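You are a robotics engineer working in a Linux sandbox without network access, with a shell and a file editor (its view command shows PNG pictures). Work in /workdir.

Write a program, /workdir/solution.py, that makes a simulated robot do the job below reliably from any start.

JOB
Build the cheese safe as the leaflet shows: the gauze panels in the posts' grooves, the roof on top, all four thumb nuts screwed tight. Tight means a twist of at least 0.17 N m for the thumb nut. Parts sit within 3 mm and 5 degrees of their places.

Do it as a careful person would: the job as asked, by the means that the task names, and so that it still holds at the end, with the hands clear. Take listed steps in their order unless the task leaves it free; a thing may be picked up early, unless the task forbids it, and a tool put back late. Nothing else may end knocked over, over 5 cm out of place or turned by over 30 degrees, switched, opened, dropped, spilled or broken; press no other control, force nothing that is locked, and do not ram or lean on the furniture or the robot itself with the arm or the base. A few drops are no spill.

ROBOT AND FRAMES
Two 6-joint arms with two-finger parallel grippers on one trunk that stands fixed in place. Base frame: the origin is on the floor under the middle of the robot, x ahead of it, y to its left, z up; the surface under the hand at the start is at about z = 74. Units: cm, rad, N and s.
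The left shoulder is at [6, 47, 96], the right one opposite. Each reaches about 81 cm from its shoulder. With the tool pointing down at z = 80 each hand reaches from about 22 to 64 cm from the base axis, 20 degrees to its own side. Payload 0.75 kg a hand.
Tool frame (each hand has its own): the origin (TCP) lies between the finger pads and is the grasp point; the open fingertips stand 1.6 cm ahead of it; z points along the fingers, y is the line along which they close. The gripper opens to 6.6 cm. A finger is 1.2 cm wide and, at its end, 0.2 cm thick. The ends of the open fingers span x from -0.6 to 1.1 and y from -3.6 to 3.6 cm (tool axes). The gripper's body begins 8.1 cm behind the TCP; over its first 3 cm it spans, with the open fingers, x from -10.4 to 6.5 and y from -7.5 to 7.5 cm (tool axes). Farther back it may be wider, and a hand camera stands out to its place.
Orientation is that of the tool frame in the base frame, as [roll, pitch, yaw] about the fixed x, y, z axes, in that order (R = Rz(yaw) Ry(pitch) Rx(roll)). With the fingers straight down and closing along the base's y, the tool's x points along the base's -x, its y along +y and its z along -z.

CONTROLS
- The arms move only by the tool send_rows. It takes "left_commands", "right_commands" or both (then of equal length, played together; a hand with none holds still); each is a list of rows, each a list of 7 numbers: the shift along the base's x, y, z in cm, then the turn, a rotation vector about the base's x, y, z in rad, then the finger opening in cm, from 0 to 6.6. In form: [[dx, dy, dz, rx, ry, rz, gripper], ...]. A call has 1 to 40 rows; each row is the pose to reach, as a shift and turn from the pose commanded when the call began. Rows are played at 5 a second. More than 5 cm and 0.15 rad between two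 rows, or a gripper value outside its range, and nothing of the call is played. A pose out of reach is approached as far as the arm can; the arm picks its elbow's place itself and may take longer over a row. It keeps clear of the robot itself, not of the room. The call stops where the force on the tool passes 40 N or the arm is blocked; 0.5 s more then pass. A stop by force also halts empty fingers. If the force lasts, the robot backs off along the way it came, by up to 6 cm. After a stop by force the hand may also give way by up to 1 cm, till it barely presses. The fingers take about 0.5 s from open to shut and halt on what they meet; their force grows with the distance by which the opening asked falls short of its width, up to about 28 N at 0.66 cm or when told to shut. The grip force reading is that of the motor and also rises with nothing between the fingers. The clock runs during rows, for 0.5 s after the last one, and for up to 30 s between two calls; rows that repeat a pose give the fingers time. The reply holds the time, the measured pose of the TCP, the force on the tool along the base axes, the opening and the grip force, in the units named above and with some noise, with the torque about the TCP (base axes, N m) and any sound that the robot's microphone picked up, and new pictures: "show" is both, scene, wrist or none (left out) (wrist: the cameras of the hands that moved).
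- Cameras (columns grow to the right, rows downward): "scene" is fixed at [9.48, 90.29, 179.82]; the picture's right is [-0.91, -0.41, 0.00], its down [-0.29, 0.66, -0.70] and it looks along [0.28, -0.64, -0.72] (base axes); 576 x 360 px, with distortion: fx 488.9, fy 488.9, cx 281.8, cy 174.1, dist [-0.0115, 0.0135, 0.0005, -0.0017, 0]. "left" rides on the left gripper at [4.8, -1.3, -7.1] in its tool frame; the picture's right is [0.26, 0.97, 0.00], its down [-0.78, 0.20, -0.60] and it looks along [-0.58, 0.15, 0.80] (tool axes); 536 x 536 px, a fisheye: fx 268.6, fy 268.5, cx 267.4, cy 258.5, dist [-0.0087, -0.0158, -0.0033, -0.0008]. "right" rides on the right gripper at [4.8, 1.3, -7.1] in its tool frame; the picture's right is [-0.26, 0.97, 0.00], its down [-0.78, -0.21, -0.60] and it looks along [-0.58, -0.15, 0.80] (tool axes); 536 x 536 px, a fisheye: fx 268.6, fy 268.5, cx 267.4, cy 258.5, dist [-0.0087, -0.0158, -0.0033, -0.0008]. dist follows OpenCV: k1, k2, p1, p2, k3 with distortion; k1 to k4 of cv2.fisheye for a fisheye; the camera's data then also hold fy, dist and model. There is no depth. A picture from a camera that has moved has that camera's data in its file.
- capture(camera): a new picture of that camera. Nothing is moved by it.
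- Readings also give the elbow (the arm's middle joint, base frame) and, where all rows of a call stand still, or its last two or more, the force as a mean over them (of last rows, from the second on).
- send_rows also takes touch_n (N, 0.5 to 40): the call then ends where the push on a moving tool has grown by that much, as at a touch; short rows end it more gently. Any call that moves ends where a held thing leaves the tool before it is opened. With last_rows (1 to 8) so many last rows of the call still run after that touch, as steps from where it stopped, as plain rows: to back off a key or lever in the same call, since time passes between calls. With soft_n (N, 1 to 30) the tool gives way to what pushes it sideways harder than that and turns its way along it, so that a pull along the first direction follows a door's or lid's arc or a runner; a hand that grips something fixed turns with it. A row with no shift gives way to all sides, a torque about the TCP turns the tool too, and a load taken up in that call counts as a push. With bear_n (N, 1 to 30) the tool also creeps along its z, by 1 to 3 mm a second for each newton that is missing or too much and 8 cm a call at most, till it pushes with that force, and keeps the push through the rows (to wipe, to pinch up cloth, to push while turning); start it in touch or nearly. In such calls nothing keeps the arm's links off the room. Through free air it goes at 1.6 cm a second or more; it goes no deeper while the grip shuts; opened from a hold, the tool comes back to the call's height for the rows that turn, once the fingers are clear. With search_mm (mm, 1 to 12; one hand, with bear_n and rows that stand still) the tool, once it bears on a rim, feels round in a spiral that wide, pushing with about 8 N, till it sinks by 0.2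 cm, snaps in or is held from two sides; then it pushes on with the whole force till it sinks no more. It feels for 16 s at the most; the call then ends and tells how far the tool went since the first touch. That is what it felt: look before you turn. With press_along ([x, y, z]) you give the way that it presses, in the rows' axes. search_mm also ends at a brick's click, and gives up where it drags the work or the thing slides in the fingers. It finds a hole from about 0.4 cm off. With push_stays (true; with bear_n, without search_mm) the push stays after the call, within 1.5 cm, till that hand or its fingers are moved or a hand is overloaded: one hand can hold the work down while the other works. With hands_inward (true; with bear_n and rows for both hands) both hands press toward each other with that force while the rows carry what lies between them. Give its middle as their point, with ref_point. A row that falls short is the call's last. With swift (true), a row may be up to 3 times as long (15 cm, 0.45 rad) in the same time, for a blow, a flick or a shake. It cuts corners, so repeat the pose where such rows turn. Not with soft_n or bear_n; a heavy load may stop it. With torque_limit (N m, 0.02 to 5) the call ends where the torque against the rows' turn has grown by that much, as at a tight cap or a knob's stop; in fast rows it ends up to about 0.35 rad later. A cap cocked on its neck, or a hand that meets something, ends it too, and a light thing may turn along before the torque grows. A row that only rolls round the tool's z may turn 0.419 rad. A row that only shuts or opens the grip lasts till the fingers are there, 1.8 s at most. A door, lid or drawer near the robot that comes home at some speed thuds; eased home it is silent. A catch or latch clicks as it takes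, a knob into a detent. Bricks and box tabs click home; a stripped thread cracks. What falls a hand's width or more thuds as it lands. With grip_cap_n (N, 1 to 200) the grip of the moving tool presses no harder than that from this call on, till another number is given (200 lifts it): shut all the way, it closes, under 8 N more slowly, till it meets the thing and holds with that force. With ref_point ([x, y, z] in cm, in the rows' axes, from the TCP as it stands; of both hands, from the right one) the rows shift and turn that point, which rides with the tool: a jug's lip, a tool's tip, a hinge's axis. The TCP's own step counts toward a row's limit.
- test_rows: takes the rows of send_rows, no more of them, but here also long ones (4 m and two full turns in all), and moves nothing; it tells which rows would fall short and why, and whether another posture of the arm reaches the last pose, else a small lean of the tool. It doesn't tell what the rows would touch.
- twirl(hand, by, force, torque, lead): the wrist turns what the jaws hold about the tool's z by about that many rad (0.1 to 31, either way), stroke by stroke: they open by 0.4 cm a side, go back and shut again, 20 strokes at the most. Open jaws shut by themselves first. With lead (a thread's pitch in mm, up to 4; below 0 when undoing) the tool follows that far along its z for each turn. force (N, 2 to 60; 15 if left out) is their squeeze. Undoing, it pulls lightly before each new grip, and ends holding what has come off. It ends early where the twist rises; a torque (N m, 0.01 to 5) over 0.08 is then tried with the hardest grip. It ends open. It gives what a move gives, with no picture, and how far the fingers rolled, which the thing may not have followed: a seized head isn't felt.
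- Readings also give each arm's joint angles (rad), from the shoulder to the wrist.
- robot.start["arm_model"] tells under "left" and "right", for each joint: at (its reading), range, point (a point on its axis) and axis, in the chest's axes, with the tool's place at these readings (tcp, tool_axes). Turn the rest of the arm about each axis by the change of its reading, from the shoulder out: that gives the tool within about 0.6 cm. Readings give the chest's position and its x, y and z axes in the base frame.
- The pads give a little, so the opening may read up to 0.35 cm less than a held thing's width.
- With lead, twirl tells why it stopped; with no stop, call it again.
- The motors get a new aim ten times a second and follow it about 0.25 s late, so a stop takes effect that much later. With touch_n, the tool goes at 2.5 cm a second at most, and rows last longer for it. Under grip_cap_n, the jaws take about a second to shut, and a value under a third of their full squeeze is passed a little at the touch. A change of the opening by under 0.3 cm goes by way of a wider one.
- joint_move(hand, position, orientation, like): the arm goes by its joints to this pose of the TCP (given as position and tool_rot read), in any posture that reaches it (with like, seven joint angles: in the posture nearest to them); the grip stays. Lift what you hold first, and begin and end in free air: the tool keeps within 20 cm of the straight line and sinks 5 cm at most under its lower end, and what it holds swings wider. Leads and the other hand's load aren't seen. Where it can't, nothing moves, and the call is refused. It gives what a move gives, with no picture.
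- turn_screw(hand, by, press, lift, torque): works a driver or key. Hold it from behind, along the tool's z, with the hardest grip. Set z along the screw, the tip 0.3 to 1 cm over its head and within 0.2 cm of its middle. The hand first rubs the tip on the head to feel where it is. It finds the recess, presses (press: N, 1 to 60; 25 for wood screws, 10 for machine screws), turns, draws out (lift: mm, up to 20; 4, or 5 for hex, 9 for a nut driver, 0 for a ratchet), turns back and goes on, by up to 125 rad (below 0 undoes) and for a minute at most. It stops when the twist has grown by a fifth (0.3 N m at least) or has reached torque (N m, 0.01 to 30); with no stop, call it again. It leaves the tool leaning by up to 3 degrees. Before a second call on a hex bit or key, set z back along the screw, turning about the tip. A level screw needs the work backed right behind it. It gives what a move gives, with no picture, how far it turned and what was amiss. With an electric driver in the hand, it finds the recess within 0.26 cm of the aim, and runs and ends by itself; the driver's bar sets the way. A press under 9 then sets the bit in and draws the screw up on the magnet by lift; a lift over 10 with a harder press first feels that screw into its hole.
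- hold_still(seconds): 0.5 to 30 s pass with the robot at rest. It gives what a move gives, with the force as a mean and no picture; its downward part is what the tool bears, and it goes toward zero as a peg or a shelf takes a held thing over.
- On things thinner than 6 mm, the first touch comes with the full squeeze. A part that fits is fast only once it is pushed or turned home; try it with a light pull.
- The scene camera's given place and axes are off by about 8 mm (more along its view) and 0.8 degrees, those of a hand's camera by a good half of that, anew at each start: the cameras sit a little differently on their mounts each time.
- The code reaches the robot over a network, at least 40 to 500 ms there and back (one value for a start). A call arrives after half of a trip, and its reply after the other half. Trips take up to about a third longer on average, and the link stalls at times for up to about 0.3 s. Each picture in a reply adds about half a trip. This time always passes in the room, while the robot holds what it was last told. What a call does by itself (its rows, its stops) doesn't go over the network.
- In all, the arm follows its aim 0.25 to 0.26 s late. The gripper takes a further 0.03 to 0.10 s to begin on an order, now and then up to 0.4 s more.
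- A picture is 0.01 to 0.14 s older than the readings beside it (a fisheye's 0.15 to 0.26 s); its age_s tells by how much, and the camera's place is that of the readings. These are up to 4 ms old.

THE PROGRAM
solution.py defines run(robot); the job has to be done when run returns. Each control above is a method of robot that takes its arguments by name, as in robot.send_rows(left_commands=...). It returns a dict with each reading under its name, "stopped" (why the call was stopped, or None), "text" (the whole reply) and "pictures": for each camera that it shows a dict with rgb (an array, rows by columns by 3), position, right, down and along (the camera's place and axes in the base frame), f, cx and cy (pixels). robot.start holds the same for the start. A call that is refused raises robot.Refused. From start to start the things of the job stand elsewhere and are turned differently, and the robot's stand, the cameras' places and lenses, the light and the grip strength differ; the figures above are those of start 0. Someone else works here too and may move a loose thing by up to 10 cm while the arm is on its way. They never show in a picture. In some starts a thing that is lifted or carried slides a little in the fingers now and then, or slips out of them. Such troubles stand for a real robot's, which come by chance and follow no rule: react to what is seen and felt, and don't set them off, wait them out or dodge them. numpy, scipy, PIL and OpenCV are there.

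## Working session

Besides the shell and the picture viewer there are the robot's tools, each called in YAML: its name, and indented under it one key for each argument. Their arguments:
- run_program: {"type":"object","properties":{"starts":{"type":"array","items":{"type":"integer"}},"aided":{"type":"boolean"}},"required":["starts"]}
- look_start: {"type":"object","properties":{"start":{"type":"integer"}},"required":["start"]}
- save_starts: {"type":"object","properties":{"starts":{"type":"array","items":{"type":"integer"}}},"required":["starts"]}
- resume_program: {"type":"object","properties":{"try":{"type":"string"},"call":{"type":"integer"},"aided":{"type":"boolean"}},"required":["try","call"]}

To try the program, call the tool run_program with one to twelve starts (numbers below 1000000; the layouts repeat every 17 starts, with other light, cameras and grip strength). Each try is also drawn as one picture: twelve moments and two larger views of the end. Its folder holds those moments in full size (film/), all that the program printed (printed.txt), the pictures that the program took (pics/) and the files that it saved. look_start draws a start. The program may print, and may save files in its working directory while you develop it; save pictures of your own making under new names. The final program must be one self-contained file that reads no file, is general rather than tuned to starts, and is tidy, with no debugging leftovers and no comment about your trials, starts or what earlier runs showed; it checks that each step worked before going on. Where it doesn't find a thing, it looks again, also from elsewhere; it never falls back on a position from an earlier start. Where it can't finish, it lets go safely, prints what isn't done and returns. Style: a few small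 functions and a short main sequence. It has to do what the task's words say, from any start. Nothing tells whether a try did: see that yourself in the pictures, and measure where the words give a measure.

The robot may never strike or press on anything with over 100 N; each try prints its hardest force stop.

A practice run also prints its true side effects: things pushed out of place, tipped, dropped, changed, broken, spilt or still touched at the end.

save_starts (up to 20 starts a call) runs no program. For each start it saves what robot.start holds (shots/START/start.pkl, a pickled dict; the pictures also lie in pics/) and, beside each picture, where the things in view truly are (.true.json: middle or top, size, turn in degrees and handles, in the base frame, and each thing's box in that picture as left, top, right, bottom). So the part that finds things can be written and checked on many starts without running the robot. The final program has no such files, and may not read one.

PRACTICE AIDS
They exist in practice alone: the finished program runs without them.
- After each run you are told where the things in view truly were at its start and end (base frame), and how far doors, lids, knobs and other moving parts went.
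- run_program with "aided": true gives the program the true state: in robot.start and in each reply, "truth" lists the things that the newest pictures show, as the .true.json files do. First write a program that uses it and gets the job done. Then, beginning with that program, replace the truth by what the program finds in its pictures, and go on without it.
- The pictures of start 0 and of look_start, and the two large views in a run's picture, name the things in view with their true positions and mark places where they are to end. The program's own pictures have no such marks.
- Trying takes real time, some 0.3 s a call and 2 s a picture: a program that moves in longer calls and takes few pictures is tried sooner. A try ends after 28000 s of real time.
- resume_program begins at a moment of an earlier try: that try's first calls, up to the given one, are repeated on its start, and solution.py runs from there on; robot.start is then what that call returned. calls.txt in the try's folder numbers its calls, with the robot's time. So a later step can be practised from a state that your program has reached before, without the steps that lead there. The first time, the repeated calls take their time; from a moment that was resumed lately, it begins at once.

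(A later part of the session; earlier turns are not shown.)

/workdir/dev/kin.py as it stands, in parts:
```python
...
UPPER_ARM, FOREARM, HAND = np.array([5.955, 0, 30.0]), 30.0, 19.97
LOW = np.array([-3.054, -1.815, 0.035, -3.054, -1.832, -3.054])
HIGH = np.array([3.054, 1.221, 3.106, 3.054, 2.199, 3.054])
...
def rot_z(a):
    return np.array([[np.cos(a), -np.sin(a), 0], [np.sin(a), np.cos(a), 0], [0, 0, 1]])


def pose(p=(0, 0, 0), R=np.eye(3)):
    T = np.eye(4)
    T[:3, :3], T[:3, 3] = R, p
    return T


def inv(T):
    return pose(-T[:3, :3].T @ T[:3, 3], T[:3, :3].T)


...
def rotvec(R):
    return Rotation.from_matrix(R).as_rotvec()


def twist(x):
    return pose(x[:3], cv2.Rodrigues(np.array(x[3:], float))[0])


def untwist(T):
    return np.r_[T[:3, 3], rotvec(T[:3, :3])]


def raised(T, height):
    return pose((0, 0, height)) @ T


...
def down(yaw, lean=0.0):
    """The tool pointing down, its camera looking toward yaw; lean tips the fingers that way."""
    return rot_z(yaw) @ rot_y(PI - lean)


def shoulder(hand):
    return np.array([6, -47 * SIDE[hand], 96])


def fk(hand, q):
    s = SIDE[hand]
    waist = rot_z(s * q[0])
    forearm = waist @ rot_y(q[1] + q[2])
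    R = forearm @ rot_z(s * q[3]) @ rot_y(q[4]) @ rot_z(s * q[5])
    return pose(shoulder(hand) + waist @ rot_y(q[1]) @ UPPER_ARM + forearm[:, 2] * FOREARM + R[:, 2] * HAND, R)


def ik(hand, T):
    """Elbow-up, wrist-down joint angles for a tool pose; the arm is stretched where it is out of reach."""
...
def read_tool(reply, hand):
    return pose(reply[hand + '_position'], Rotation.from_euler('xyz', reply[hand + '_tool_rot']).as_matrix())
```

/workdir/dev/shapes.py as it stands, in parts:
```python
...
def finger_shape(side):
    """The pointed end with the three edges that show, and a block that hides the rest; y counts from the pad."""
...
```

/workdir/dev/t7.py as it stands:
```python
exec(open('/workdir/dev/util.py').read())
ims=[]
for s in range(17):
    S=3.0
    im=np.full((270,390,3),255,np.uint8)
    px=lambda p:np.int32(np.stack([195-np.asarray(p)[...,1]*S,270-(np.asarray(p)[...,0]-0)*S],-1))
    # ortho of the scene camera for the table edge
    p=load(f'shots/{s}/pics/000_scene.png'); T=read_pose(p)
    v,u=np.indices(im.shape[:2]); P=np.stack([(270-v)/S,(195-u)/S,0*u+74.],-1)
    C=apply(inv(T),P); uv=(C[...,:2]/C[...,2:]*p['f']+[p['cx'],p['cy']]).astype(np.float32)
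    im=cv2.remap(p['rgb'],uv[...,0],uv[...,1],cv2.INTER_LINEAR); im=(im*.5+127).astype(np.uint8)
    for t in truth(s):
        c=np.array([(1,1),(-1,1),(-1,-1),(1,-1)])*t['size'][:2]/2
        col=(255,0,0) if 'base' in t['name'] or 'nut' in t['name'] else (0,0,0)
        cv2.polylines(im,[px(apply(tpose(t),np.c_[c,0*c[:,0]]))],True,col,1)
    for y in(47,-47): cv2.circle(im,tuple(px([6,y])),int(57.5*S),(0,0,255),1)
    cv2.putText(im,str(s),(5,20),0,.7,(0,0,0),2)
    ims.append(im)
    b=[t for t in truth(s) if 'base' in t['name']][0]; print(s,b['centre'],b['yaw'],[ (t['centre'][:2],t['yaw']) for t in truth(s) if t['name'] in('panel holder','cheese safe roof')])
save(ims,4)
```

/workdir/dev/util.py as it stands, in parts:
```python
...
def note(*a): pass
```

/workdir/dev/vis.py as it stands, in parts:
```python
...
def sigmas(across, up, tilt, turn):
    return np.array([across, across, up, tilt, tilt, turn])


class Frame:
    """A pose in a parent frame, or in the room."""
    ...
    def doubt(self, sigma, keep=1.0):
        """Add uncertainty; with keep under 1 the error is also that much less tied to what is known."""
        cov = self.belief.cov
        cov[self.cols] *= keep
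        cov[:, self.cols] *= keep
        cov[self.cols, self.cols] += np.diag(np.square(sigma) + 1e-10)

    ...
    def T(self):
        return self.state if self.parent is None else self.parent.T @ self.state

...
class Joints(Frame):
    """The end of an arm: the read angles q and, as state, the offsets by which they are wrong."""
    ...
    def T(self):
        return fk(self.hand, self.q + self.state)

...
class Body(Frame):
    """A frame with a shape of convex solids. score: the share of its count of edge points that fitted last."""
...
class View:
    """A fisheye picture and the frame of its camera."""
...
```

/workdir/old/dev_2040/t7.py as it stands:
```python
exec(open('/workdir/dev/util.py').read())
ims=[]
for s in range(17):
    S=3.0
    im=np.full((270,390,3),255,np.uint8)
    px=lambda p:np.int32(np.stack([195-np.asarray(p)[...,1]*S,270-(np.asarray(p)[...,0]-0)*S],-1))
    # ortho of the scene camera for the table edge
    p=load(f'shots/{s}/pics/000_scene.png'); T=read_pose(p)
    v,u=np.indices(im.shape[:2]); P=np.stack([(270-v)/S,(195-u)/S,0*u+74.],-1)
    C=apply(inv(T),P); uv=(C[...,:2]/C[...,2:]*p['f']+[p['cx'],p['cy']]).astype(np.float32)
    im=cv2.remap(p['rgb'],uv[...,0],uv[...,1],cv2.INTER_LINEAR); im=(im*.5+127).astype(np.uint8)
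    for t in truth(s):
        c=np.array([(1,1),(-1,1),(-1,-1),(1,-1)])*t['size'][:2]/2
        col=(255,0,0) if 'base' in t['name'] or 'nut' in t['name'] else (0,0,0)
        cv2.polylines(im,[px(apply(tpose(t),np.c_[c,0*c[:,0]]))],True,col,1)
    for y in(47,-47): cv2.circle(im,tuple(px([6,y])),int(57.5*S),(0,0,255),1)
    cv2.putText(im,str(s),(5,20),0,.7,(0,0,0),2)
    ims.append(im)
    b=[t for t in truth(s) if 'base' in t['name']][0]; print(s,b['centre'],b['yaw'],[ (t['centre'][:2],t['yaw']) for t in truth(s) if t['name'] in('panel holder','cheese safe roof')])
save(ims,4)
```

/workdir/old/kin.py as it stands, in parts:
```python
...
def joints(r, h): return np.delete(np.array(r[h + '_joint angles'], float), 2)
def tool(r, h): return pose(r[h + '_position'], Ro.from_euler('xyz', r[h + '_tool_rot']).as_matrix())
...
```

View /workdir/start0/pics/000_scene.png

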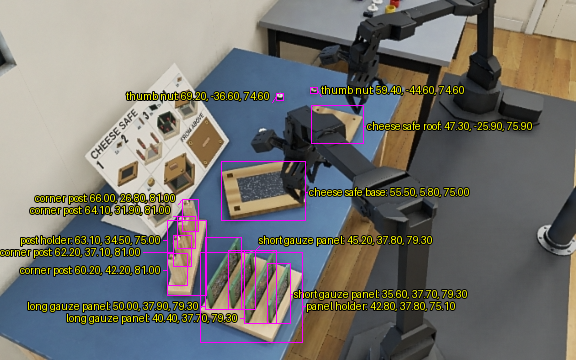

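```bash
cd /workdir && python3 dev/t7.py; cat runs/011_start7/printed.txt | cut -c1-400 | tail -60
```

```text
0 [55.5, 5.8, 75.0] 37.0 [([47.3, -25.9], -89.0), ([42.8, 37.8], -89.0)]
1 [36.6, 3.5, 75.0] -128.0 [([37.0, -29.9], -80.0), ([30.9, 33.6], -101.0)]
2 [38.1, 10.2, 75.0] -16.0 [([36.5, -17.6], -89.0), ([32.1, 40.2], -90.0)]
3 [41.9, 4.4, 75.0] 35.0 [([38.7, -26.2], -74.0), ([36.7, 32.4], -94.0)]
4 [47.7, 6.4, 75.0] 106.0 [([41.9, -27.6], -103.0), ([41.8, 34.7], -101.0)]
5 [43.6, -2.5, 75.0] -118.0 [([41.2, -31.7], 88.0)]
6 [44.3, 6.8, 75.0] 10.0 [([48.3, -43.2], -98.0)]
7 [45.8, 17.9, 75.0] 120.0 [([40.1, -15.7], -81.0), ([38.6, 49.8], -93.0)]
8 [40.1, 13.4, 75.0] 129.0 [([39.1, -21.8], 68.0), ([34.5, 43.0], -114.0)]
9 [38.7, 16.8, 75.0] -174.0 [([29.5, -15.1], -98.0), ([33.1, 39.9], -88.0)]
10 [48.1, 4.5, 75.0] 84.0 [([45.1, -37.2], -76.0), ([37.8, 34.3], -89.0)]
11 [33.1, 11.9, 75.0] 174.0 [([30.1, -26.1], 81.0), ([29.7, 35.9], -102.0)]
12 [40.4, 7.1, 75.0] 75.0 [([39.9, -32.3], -113.0), ([43.2, 32.4], -86.0)]
13 [42.5, -0.9, 75.0] -5.0 [([41.3, -29.8], -95.0), ([33.6, 31.2], -100.0)]
14 [34.7, 8.1, 75.0] 142.0 [([32.4, -30.7], 87.0), ([31.9, 33.7], -93.0)]
15 [50.1, -5.6, 75.0] 8.0 [([43.0, -42.2], 82.0), ([45.2, 30.5], -72.0)]
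16 [49.1, 9.8, 75.0] -150.0 [([40.2, -24.8], -73.0), ([40.6, 39.6], -106.0)]
  v000 c3 l finger:0.98/50 finger:0.98/45 base:1.00/303 nut:0.74/27
  v001 c4 l finger:1.00/50 finger:1.00/45 base:0.99/303
  v002 c6 l finger:0.82/50 finger:0.93/45 base:1.00/317
[-0.001 -0.015  0.022  0.05  -0.068 -0.012]
plan (np.float64(1.5276178481907512), 0, 10, 5)
  v003 c7 l finger:1.00/49 finger:1.00/47 base:0.70/183 nut:0.50/58
grasp err [-0.019  0.092  0.015 -0.003  0.003 -0.004]
gap 2.28 28.6
  v004 c10 l finger:1.00/6 finger:0.77/48 base:0.84/171 nut:0.26/66
grip [-0.259 -0.186  0.025 -0.004  0.007 -0.008] 2.28
  v005 c11 l finger:0.67/6 finger:0.84/49 ph:0.64/112 nut:0.15/66 post:0.04/182 post:0.04/159 post:0.11/115 post:0.00/1
grip [ 0.682 -0.315  1.829 -1.325 -2.309  0.345]
before [-0.24  -0.098  1.282 -0.004  0.002 -0.009]
entered [ 0.216 -0.371  0.757 -0.02  -0.012  0.001] [4.0, 0.0, 12.3] 
[('cheese safe base', [45.8, 17.9, 75.0], 120.0, [74.0, 76.0]), ('post holder', [59.9, 44.4, 75.0], -82.0, [74.0, 76.0])]
  v006 c16 l finger:1.00/49 finger:1.00/47 ph:0.12/156 nh:0.32/72 nut:0.00/6 nut:0.04/57 post:0.01/110 post:0.04/135 post:0.08/109 post:0.26/69 panel:0.50/24
[-0.019 -0.107  0.029 -0.001 -0.002  0.   ]
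  STOP c18 the grip shut on nothing
twirl 4 16 13.599999999999994 [ 0.073 -0.081  0.344 -0.005  0.001 -0.013] 0.01 [-1.6, -0.3, -0.7] fingers rolled: 0.0 | strokes: 1 | stopped: the grip shut on nothing
[('cheese safe base', [45.8, 17.9, 75.0], 120.0, [74.0, 76.0]), ('post holder', [59.9, 44.4, 75.0], -82.0, [74.0, 76.0])]
  STOP c20 the jaws are shut, and hold nothing
twirl 31 2 2.299999999999997 [ 0.074 -0.092  0.336 -0.005  0.003 -0.012] 0.01 [-1.1, -1.4, 1.1] fingers rolled: 0.0 | strokes: 0 | stopped: the jaws are shut, and hold nothing
[('cheese safe base', [45.8, 17.9, 75.0], 120.0, [74.0, 76.0]), ('post holder', [59.9, 44.4, 75.0], -82.0, [74.0, 76.0])]
STATE 21
[('cheese safe base', [45.8, 17.9, 75.0], 120.0, [74.0, 76.0]), ('post holder', [59.9, 44.4, 75.0], -82.0, [74.0, 76.0])]
  v007 c23 l finger:0.00/7 finger:0.20/15 base:0.97/256 nut:0.07/15 post:0.17/12
[('cheese safe base', [45.8, 17.9, 75.0], 120.0, [74.0, 76.0]), ('post holder', [59.9, 44.4, 75.0], -82.0, [74.0, 76.0])]
in [ 0.015  0.113  0.062 -0.001  0.006  0.001] [-0.4, 0.7, 4.8]
dragged 2 [36.585 21.487 76.005] (-6, -10) [31.379 11.956 75.621] [-3.0, 16.3, 8.4]
[('cheese safe base', [41.5, 13.6, 75.0], 148.0, [74.0, 76.0]), ('post holder', [59.9, 44.4, 75.0], -82.0, [74.0, 76.0])]
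[('cheese safe base', [41.4, 13.5, 75.0], 149.0, [74.0, 76.0])]
  v008 c26 l finger:0.00/7 finger:0.00/15 base:0.97/300
base [46.414 17.258 76.001  0.001 -0.001  2.083] [41.922 13.066 76.013 -0.    -0.     2.575]
  v009 c27 l finger:0.00/7 finger:0.07/15 base:0.99/284 nh:0.75/57 post:0.00/6 panel:0.00/7
[('cheese safe base', [41.4, 13.5, 75.0], 149.0, [74.0, 76.0]), ('post holder', [59.9, 44.4, 75.0], -82.0, [74.0, 76.0])]
in [ 0.102 -0.16   0.024  0.003  0.004  0.007] [-1.8, 0.8, 5.2]
dragged 1 [38.159 23.189 76.02 ] (8, 0) [45.724 22.927 75.424] [-19.4, 7.9, 8.6]
[('cheese safe base', [45.3, 12.7, 75.0], 130.0, [74.0, 76.0]), ('post holder', [59.9, 44.4, 75.0], -82.0, [74.0, 76.0])]
[('cheese safe base', [45.3, 12.7, 75.0], 129.0, [74.0, 76.0]), ('post holder', [59.9, 44.4, 75.0], -82.0, [74.0, 76.0])]
  v010 c30 l finger:0.00/7 finger:0.13/15 base:0.76/281 ph:0.83/69 nh:0.00/27 post:0.13/23 post:0.18/34
base [41.898 13.163 76.021 -0.    -0.     2.581] [45.718 12.229 75.995 -0.    -0.     2.248]
  v011 c31 l finger:0.00/7 finger:0.13/15 base:0.99/281 ph:0.53/80 post:0.44/9 post:0.36/39
[('cheese safe base', [45.3, 12.7, 75.0], 129.0, [74.0, 76.0]), ('post holder', [59.9, 44.4, 75.0], -82.0, [74.0, 76.0])]
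in [-0.084  0.098  0.009  0.004  0.002 -0.002] [-12.3, 8.5, 5.0]
dragged 1 [45.481 22.941 75.998] (0, 8) [45.556 30.549 75.412] [4.7, -7.6, -4.6]
[('cheese safe base', [45.1, 20.0, 75.0], 129.0, [74.0, 76.0]), ('post holder', [59.9, 44.4, 75.0], -82.0, [74.0, 76.0])]
[('cheese safe base', [45.0, 20.2, 75.0], 130.0, [74.0, 76.0]), ('post holder', [59.9, 44.4, 75.0], -82.0, [74.0, 76.0])]
  v012 c34 l finger:0.14/7 finger:0.13/15 base:0.57/262 ph:0.77/88 nh:0.00/79 post:0.00/4 post:0.24/38 post:0.09/81 panel:0.05/39
base [45.736 12.244 76.    -0.     0.     2.247] [45.432 19.904 76.005 -0.     0.     2.275]
calls 34 real 174 in calls 169
```

View /workdir/pics/m.png

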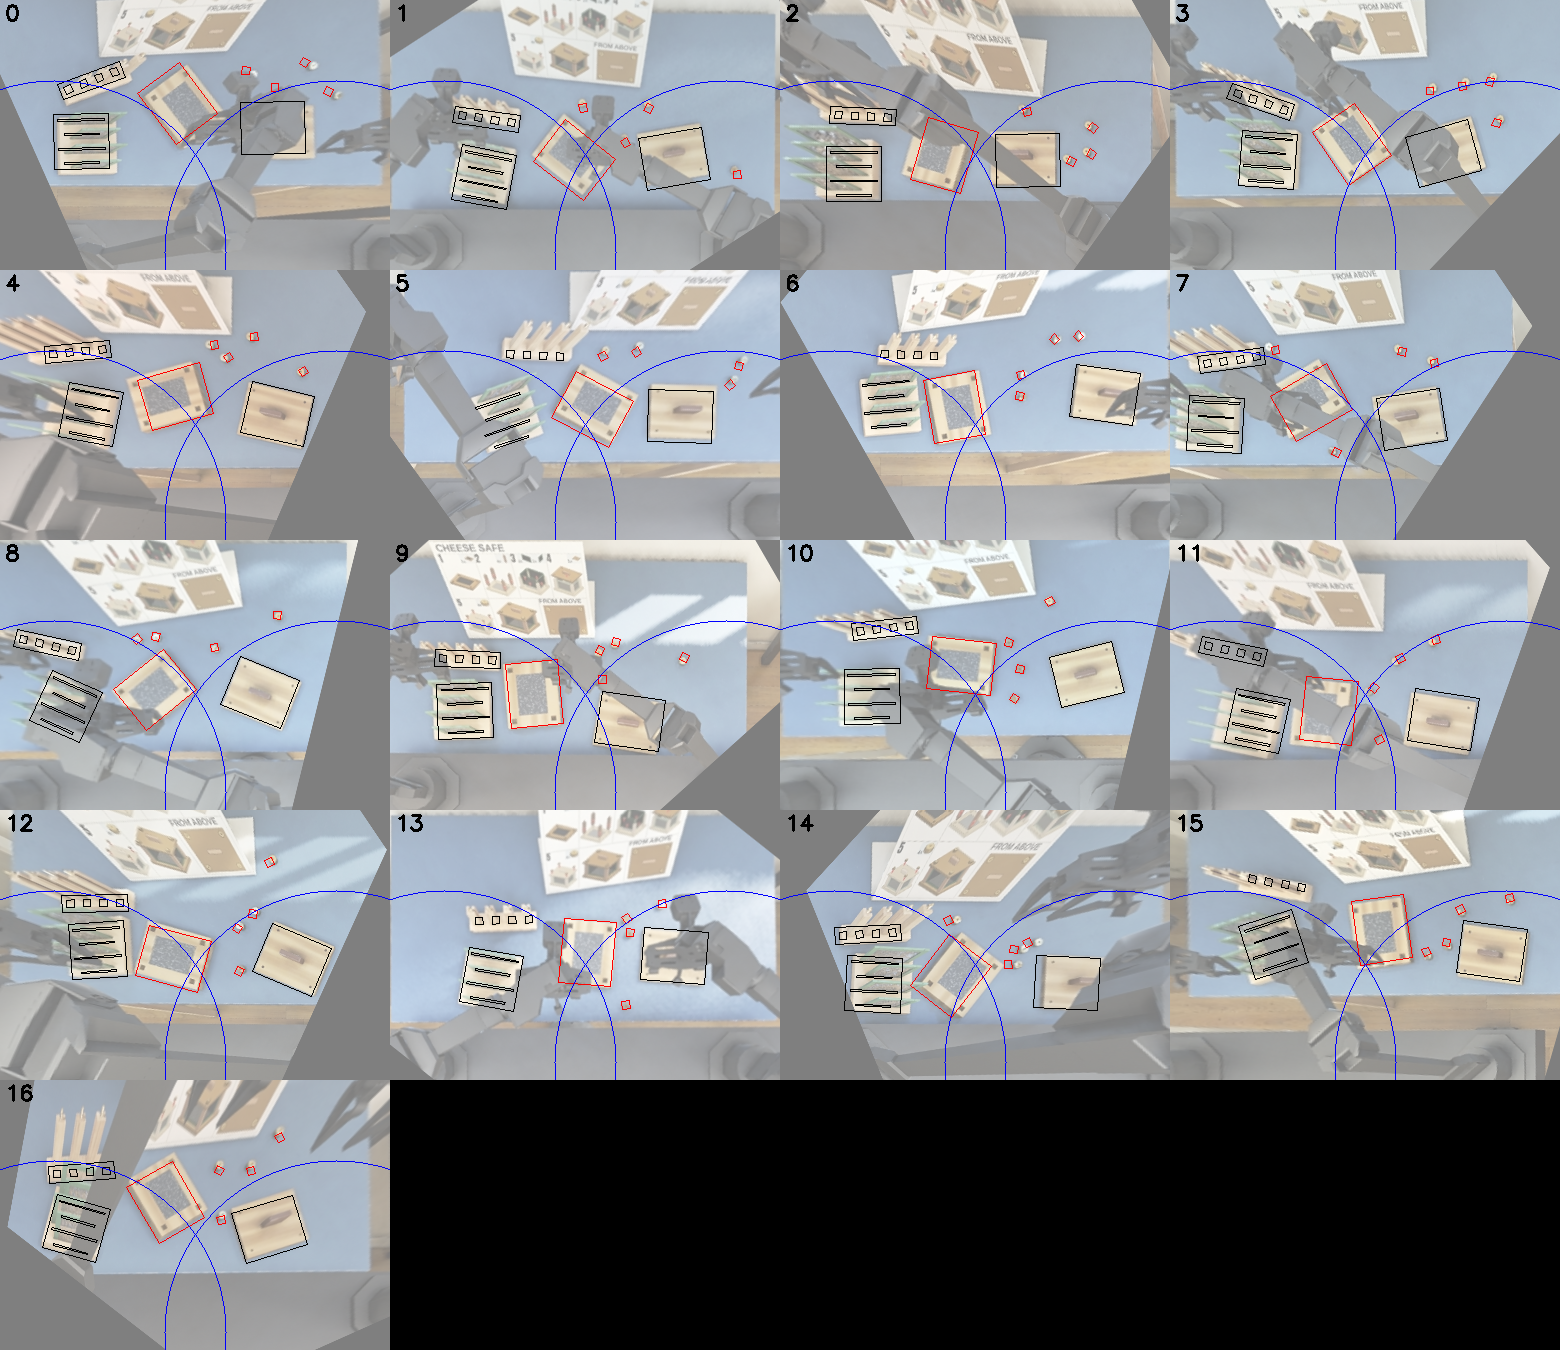

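```bash
cd /workdir && cat > dev/arm.py <<'EOF'
# ---------------------------------------------------------------- one arm

MOUNT = dict(left=(4.78, -1.26, -7.03, -0.5441, -0.4185, 1.264), right=(4.83, 1.25, -7.01, -0.4485, -0.5822, 1.7588))
SWAY = sigmas(0.06, 0.06, 0.002, 0.002)
OPEN, REACH, EASY_REACH = 6.6, 59.3, 57.5


class Failure(Exception):
    """A step did not work."""


class Arm:
    """Moves the true tool, as calibrated by the pictures, and makes up for the friction in the joints."""

    def __init__(self, robot, belief, hand):
        self.robot, self.hand, self.opening, self.held = robot, hand, OPEN, None
        self.joints = Joints(belief, hand)
        self.tool = Frame(belief, np.eye(4), self.joints, SWAY)
        self.camera = Frame(belief, twist(MOUNT[hand]), self.tool, sigmas(0.4, 0.4, 0.012, 0.012))
        self.fingers = [Body(belief, 'finger', finger_shape(s), parent=self.tool) for s in (-1, 1)]
        self.read(robot.start)
        self.guess_aim()

    def read(self, reply):
        q = ik(self.hand, read_tool(reply, self.hand))
        keep = np.exp(-np.linalg.norm(q - self.joints.q) / 0.4)
        self.tool.state = twist(keep * untwist(self.tool.state))
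        self.tool.doubt(SWAY * np.sqrt(1 - keep ** 2), keep)
        self.joints.q, self.reply, self.gap = q, reply, reply[self.hand + '_finger_gap']
        for side, finger in zip((-1, 1), self.fingers):
            finger.state = pose((0, side * self.gap / 2, 0))

    def guess_aim(self):
        self.aim = fk(self.hand, self.joints.q + np.mean(self.play(self.joints.q), 0))

    def angles(self, T):
        return ik(self.hand, T @ inv(self.tool.state)) - self.joints.state

    def wrist(self, T):
        return T[:3, 3] - HAND * T[:3, 2] - shoulder(self.hand)

    def strain(self, T):
        """Near zero for an easy pose, over 100 for one that the arm cannot take."""
        stretch = np.linalg.norm(self.wrist(T))
        if stretch > REACH:
            return 100 + stretch
        q = self.angles(T)
        room = min((q - LOW).min(), (HIGH - q).min())
        return max(0, stretch - 55.5) ** 2 + 100 * (room < 0.06) + 10 * max(0, 0.3 - room) + 0.2 * abs(q[5])

    def nearest(self, T, reach=EASY_REACH):
        """The pose, drawn in toward the shoulder as far as the reach demands."""
        w = self.wrist(T)
        share = np.sqrt(max(reach ** 2 - w[2] ** 2, 1)) / np.hypot(*w[:2])
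        return pose(np.r_[w[:2], 0] * min(0, share - 1)) @ T

    def play(self, q):
        """How far each joint's command leads the joint while it falls, and while it rises."""
        radius = np.hypot(*self.wrist(fk(self.hand, q))[:2])
        return 1e-3 * np.array([[-2.6, -0.85 * radius, -15, -3.5, -3.5, -3], [2.6, -3, -1, 3.5, 4.5, 3]])

    def send(self, aims, opening=None, **options):
        self.opening = self.opening if opening is None else opening
        rows = [[*(T[:3, 3] - self.aim[:3, 3]), *rotvec(T[:3, :3] @ self.aim[:3, :3].T), self.opening] for T in aims]
        self.aim = aims[-1]
        self.read(self.robot.send_rows(**{self.hand + '_commands': np.array(rows).tolist()}, **options))
        if self.reply['stopped'] or 'bear_n' in options:
            self.guess_aim()

    def course(self, stops, speed):
        """Commands that lead smoothly through the given joint angles, and the way each joint goes last."""
        stops = np.array([self.joints.q] + list(stops))
        poses = [fk(self.hand, q) for q in stops]
        steps = [max(np.linalg.norm(b[:3, 3] - a[:3, 3]) / 3.6, np.linalg.norm(rotvec((inv(a) @ b)[:3, :3])) / 0.13, 1e-3)
                 for a, b in zip(poses, poses[1:])]
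        mark, count = np.r_[0, np.cumsum(steps)], int(sum(steps) / speed) + 4
        for count in range(count, 300, 1 + count // 10):
            pace = np.minimum(np.minimum(np.arange(count), np.arange(count)[::-1]) + 0.5, 3.5)
            at = mark[-1] * np.cumsum(pace) / pace.sum()
            q, lead, way, aims = self.joints.q, ik(self.hand, self.aim) - self.joints.q, np.zeros(6), [self.aim]
            for goal in np.transpose([np.interp(at, mark, column) for column in stops.T]):
                moves = np.abs(goal - q) > 3e-4
                way = np.where(moves, np.sign(goal - q), way)
                lead, q = np.where(way == 0, lead, np.where(way < 0, *self.play(goal))), np.where(moves, goal, q)
                aims.append(fk(self.hand, q + lead))
            change = np.array([untwist(inv(a) @ b) for a, b in zip(aims, aims[1:])])
            if np.linalg.norm(change[:, :3], axis=1).max() < 4.9 and np.linalg.norm(change[:, 3:], axis=1).max() < 0.147:
                return aims[1:], way
        raise Failure('no smooth way for the %s arm' % self.hand)

    def move(self, *poses, speed=1.0, opening=None, free=True, look=False, **options):
        """Go through the poses. free: nothing is touched at the end, so the joints' lead can be taken as usual."""
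        before = self.joints.q
        aims, way = self.course([np.clip(self.angles(T), LOW + 0.03, HIGH - 0.03) for T in poses], speed)
        aims += aims[-1:] * (1 + look)
        for first in range(0, len(aims), 40):
            last = first + 40 >= len(aims)
            self.send(aims[first:first + 40], opening, **options, **({'show': 'wrist'} if look and last else {}))
            if self.reply['stopped']:
                return False
        q = self.joints.q
        lead, usual = ik(self.hand, self.aim) - q, np.where(way < 0, *self.play(q))
        note('move', self, poses[-1], way, lead, usual)  # DEV
        if free:
            self.aim = fk(self.hand, q + np.where((way != 0) & (np.abs(q - before) > 1e-3), lead + 0.8 * (usual - lead), lead))
        return True

    def line(self, T, start=None):
        """Poses on the straight line from the tool, or from start, to T."""
        start = self.tool.T if start is None else start
        x = untwist(inv(start) @ T)
        return [start @ twist(x * s) for s in np.linspace(0, 1, 2 + int(np.linalg.norm(x[:3]) / 2))[1:]]

    def column(self, T, z):
        """Poses from T up to the level z, as straight up as the reach allows."""
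        reach, height = max(EASY_REACH, np.linalg.norm(self.wrist(T))), max(z - T[2, 3], 0)
        return [self.nearest(raised(T, h), reach) for h in np.linspace(0, height, 1 + int(np.ceil(height / 3)))]

    def bearing(self, T):
        """A pose as its place, its yaw from the arm's direction, and its lean."""
        R = rot_z(-self.direction(T[:3, 3])) @ T[:3, :3]
        return np.r_[T[:3, 3], np.arctan2(-R[0, 1], R[1, 1]), -np.arcsin(R[2, 0])]

    def direction(self, point):
        return np.arctan2(*(point - shoulder(self.hand))[1::-1])

    def way(self, T, z):
        """Poses that lead up to the level z, across with the load kept level, and down to T."""
        up, back = self.column(self.tool.T, z), self.column(T, z)
        across = np.linspace(self.bearing(up[-1]), self.bearing(back[-1]), 9)[1:-1]
        return up[1:] + [self.nearest(pose(b[:3], down(self.direction(b[:3]) + b[3], b[4]))) for b in across] + back[::-1]

    def grip(self, opening, **options):
        self.send([self.aim] * 2, opening, **options)

    def view(self):
        """A picture from where the arm rests."""
        if self.hand not in (self.reply.get('pictures') or {}) or self.reply is self.robot.start:
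            self.send([self.aim], show='wrist')
        picture, self.reply = self.reply['pictures'][self.hand], dict(self.reply, pictures=None)
        return View(picture, self.camera)


EOF
python3 - <<'EOF'
exec(open('/workdir/dev/util.py').read())
for yaw,lean in ((0.3,0.2),(-1,-.3)):
    R=down(yaw,lean); print(np.arctan2(-R[0,1],R[1,1]), -np.arcsin(R[2,0]), R[:,2])
EOF
cat runs/009_start9/printed.txt | cut -c1-260 | head -60
```

```text
0.3 0.20000000000000032 [ 0.19   0.059 -0.98 ]
-1.0 -0.29999999999999966 [-0.16   0.249 -0.955]
plan (np.float64(0.22521710546897095), 0, 0, 0)
  v000 c1 l finger:0.88/52 finger:0.86/50 base:0.65/52 ph:0.58/168 nh:0.99/142 post:0.53/100 panel:0.60/108 panel:0.49/279
grasp err [-0.185  0.084  0.078  0.002 -0.006  0.001]
gap 0.49 32.1
  v001 c4 l finger:1.00/14 finger:1.00/15 ph:0.97/143 nh:1.00/108 panel:0.53/323
grip [-0.128  0.013  0.091  0.003  0.002  0.002] 0.49
  v002 c5 l finger:0.79/14 finger:1.00/14 base:0.98/107 nut:0.81/27 post:0.14/29 post:0.45/83 post:0.58/124 post:0.83/18 panel:0.78/106 panel:0.81/193 panel:0.61/28 panel:0.69/325
grip [0.174 0.014 9.049 0.002 3.139 0.002]
before [-0.003 -0.075 10.33  -0.004 -0.002  0.004]
entered [ 0.097  0.027  8.835  0.003  0.002 -0.001] [2.7, -3.7, 6.1] 
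down [ 0.092  0.051 -0.016  0.001 -0.007  0.001] [1.4, -1.8, 7.1] 
  v003 c10 l finger:0.63/52 finger:0.94/50 base:0.97/171 roof:0.99/73 nut:0.44/27 post:0.54/140 post:0.72/176 post:0.55/129 post:0.56/9 panel:0.58/195 panel:0.87/194 panel:0.64/81 panel:0.69/336
placed [ 0.031  0.027 -0.002 -0.001  0.003 -0.001]
STATE 10
plan (np.float64(5.191674238659051), 0, 4, 1)
  v004 c11 l finger:0.65/51 finger:0.96/47 roof:0.10/394
MOVED {'name': 'cheese safe roof', 'centre': [31.0, -9.5, 75.9], 'size': [21.4, 17.4, 3.8], 'yaw': -98.0, 'tilt': 0, 'foot_top_z': [74.0, 77.8]}
  v005 c12 l finger:0.69/51 finger:0.96/47 roof:0.63/372
grasp err [-0.     0.123 -0.113  0.001  0.002  0.002]
gap 1.78 32.3
  v006 c15 l finger:1.00/14 finger:0.90/20 roof:0.18/282
grip [ 0.164 -0.13  -0.278  0.028  0.008 -0.011] 1.78
  v007 c17 l finger:1.00/14 finger:0.90/20 roof:0.20/281
grip [ 2.13  -0.118  2.383  0.022 -2.346  0.032]
before [ 0.048  0.117  2.329  0.004 -0.003  0.005]
entered [ 0.28  -0.129  1.512 -0.009 -0.018  0.002] [-2.1, -0.7, 11.7] 
down [ 0.618 -0.376  1.503 -0.024 -0.039 -0.008] [-1.7, -2.5, 19.9] 
  v008 c22 l finger:0.75/51 finger:1.00/47 nh:0.71/21 roof:0.14/279 post:0.00/14 post:0.00/10
placed [-0.002  0.051  0.008  0.001 -0.     0.004]
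STATE 22
plan (np.float64(2.4190335094628392), 0, 14, 10)
  v009 c23 l finger:0.98/51 finger:1.00/48 nut:0.56/32 nut:0.50/58
grasp err [-0.1   -0.073 -0.049  0.004  0.001  0.001]
gap 2.22 32.3
  v010 c26 l finger:0.76/33 finger:1.00/41 nut:0.52/27 nut:0.72/25 nut:0.58/65
grip [ 0.089  0.023 -0.019  0.    -0.007  0.01 ] 2.22
  v011 c27 l finger:0.76/33 finger:0.98/41 base:0.80/50 ph:0.83/135 roof:0.21/276 nut:0.46/65 post:0.00/13 post:0.00/16
grip [ 0.815  0.023  1.805 -2.817 -0.741  0.764]
before [-0.359  0.165  1.991 -0.001  0.016 -0.007]
entered [-0.339 -0.267  0.834 -0.01   0.027  0.003] [-1.2, -0.7, 16.8] 
STATE 29
[{'name': 'cheese safe roof', 'centre': [38.8, 16.8, 87.7], 'size': [21.4, 17.4, 3.8], 'yaw': 5.0, 'tilt': 0, 'foot_top_z': [85.8, 89.6]}, {'name': 'thumb nut', 'centre': [56.0, -10.3, 74.6], 'size': [2.5, 2.5, 1.2], 'yaw': -16.0, 'tilt': 0, 'foot_top_z': [74.
[{'name': 'thumb nut', 'centre': [56.0, -10.3, 74.6], 'size': [2.5, 2.5, 1.2], 'yaw': -16.0, 'tilt': 0, 'foot_top_z': [74.0, 75.2]}, {'name': 'thumb nut', 'centre': [50.7, -33.1, 74.6], 'size': [2.5, 2.5, 1.2], 'yaw': 157.0, 'tilt': 0, 'foot_top_z': [74.0, 75.
calls 32 real 153 in calls 148
```

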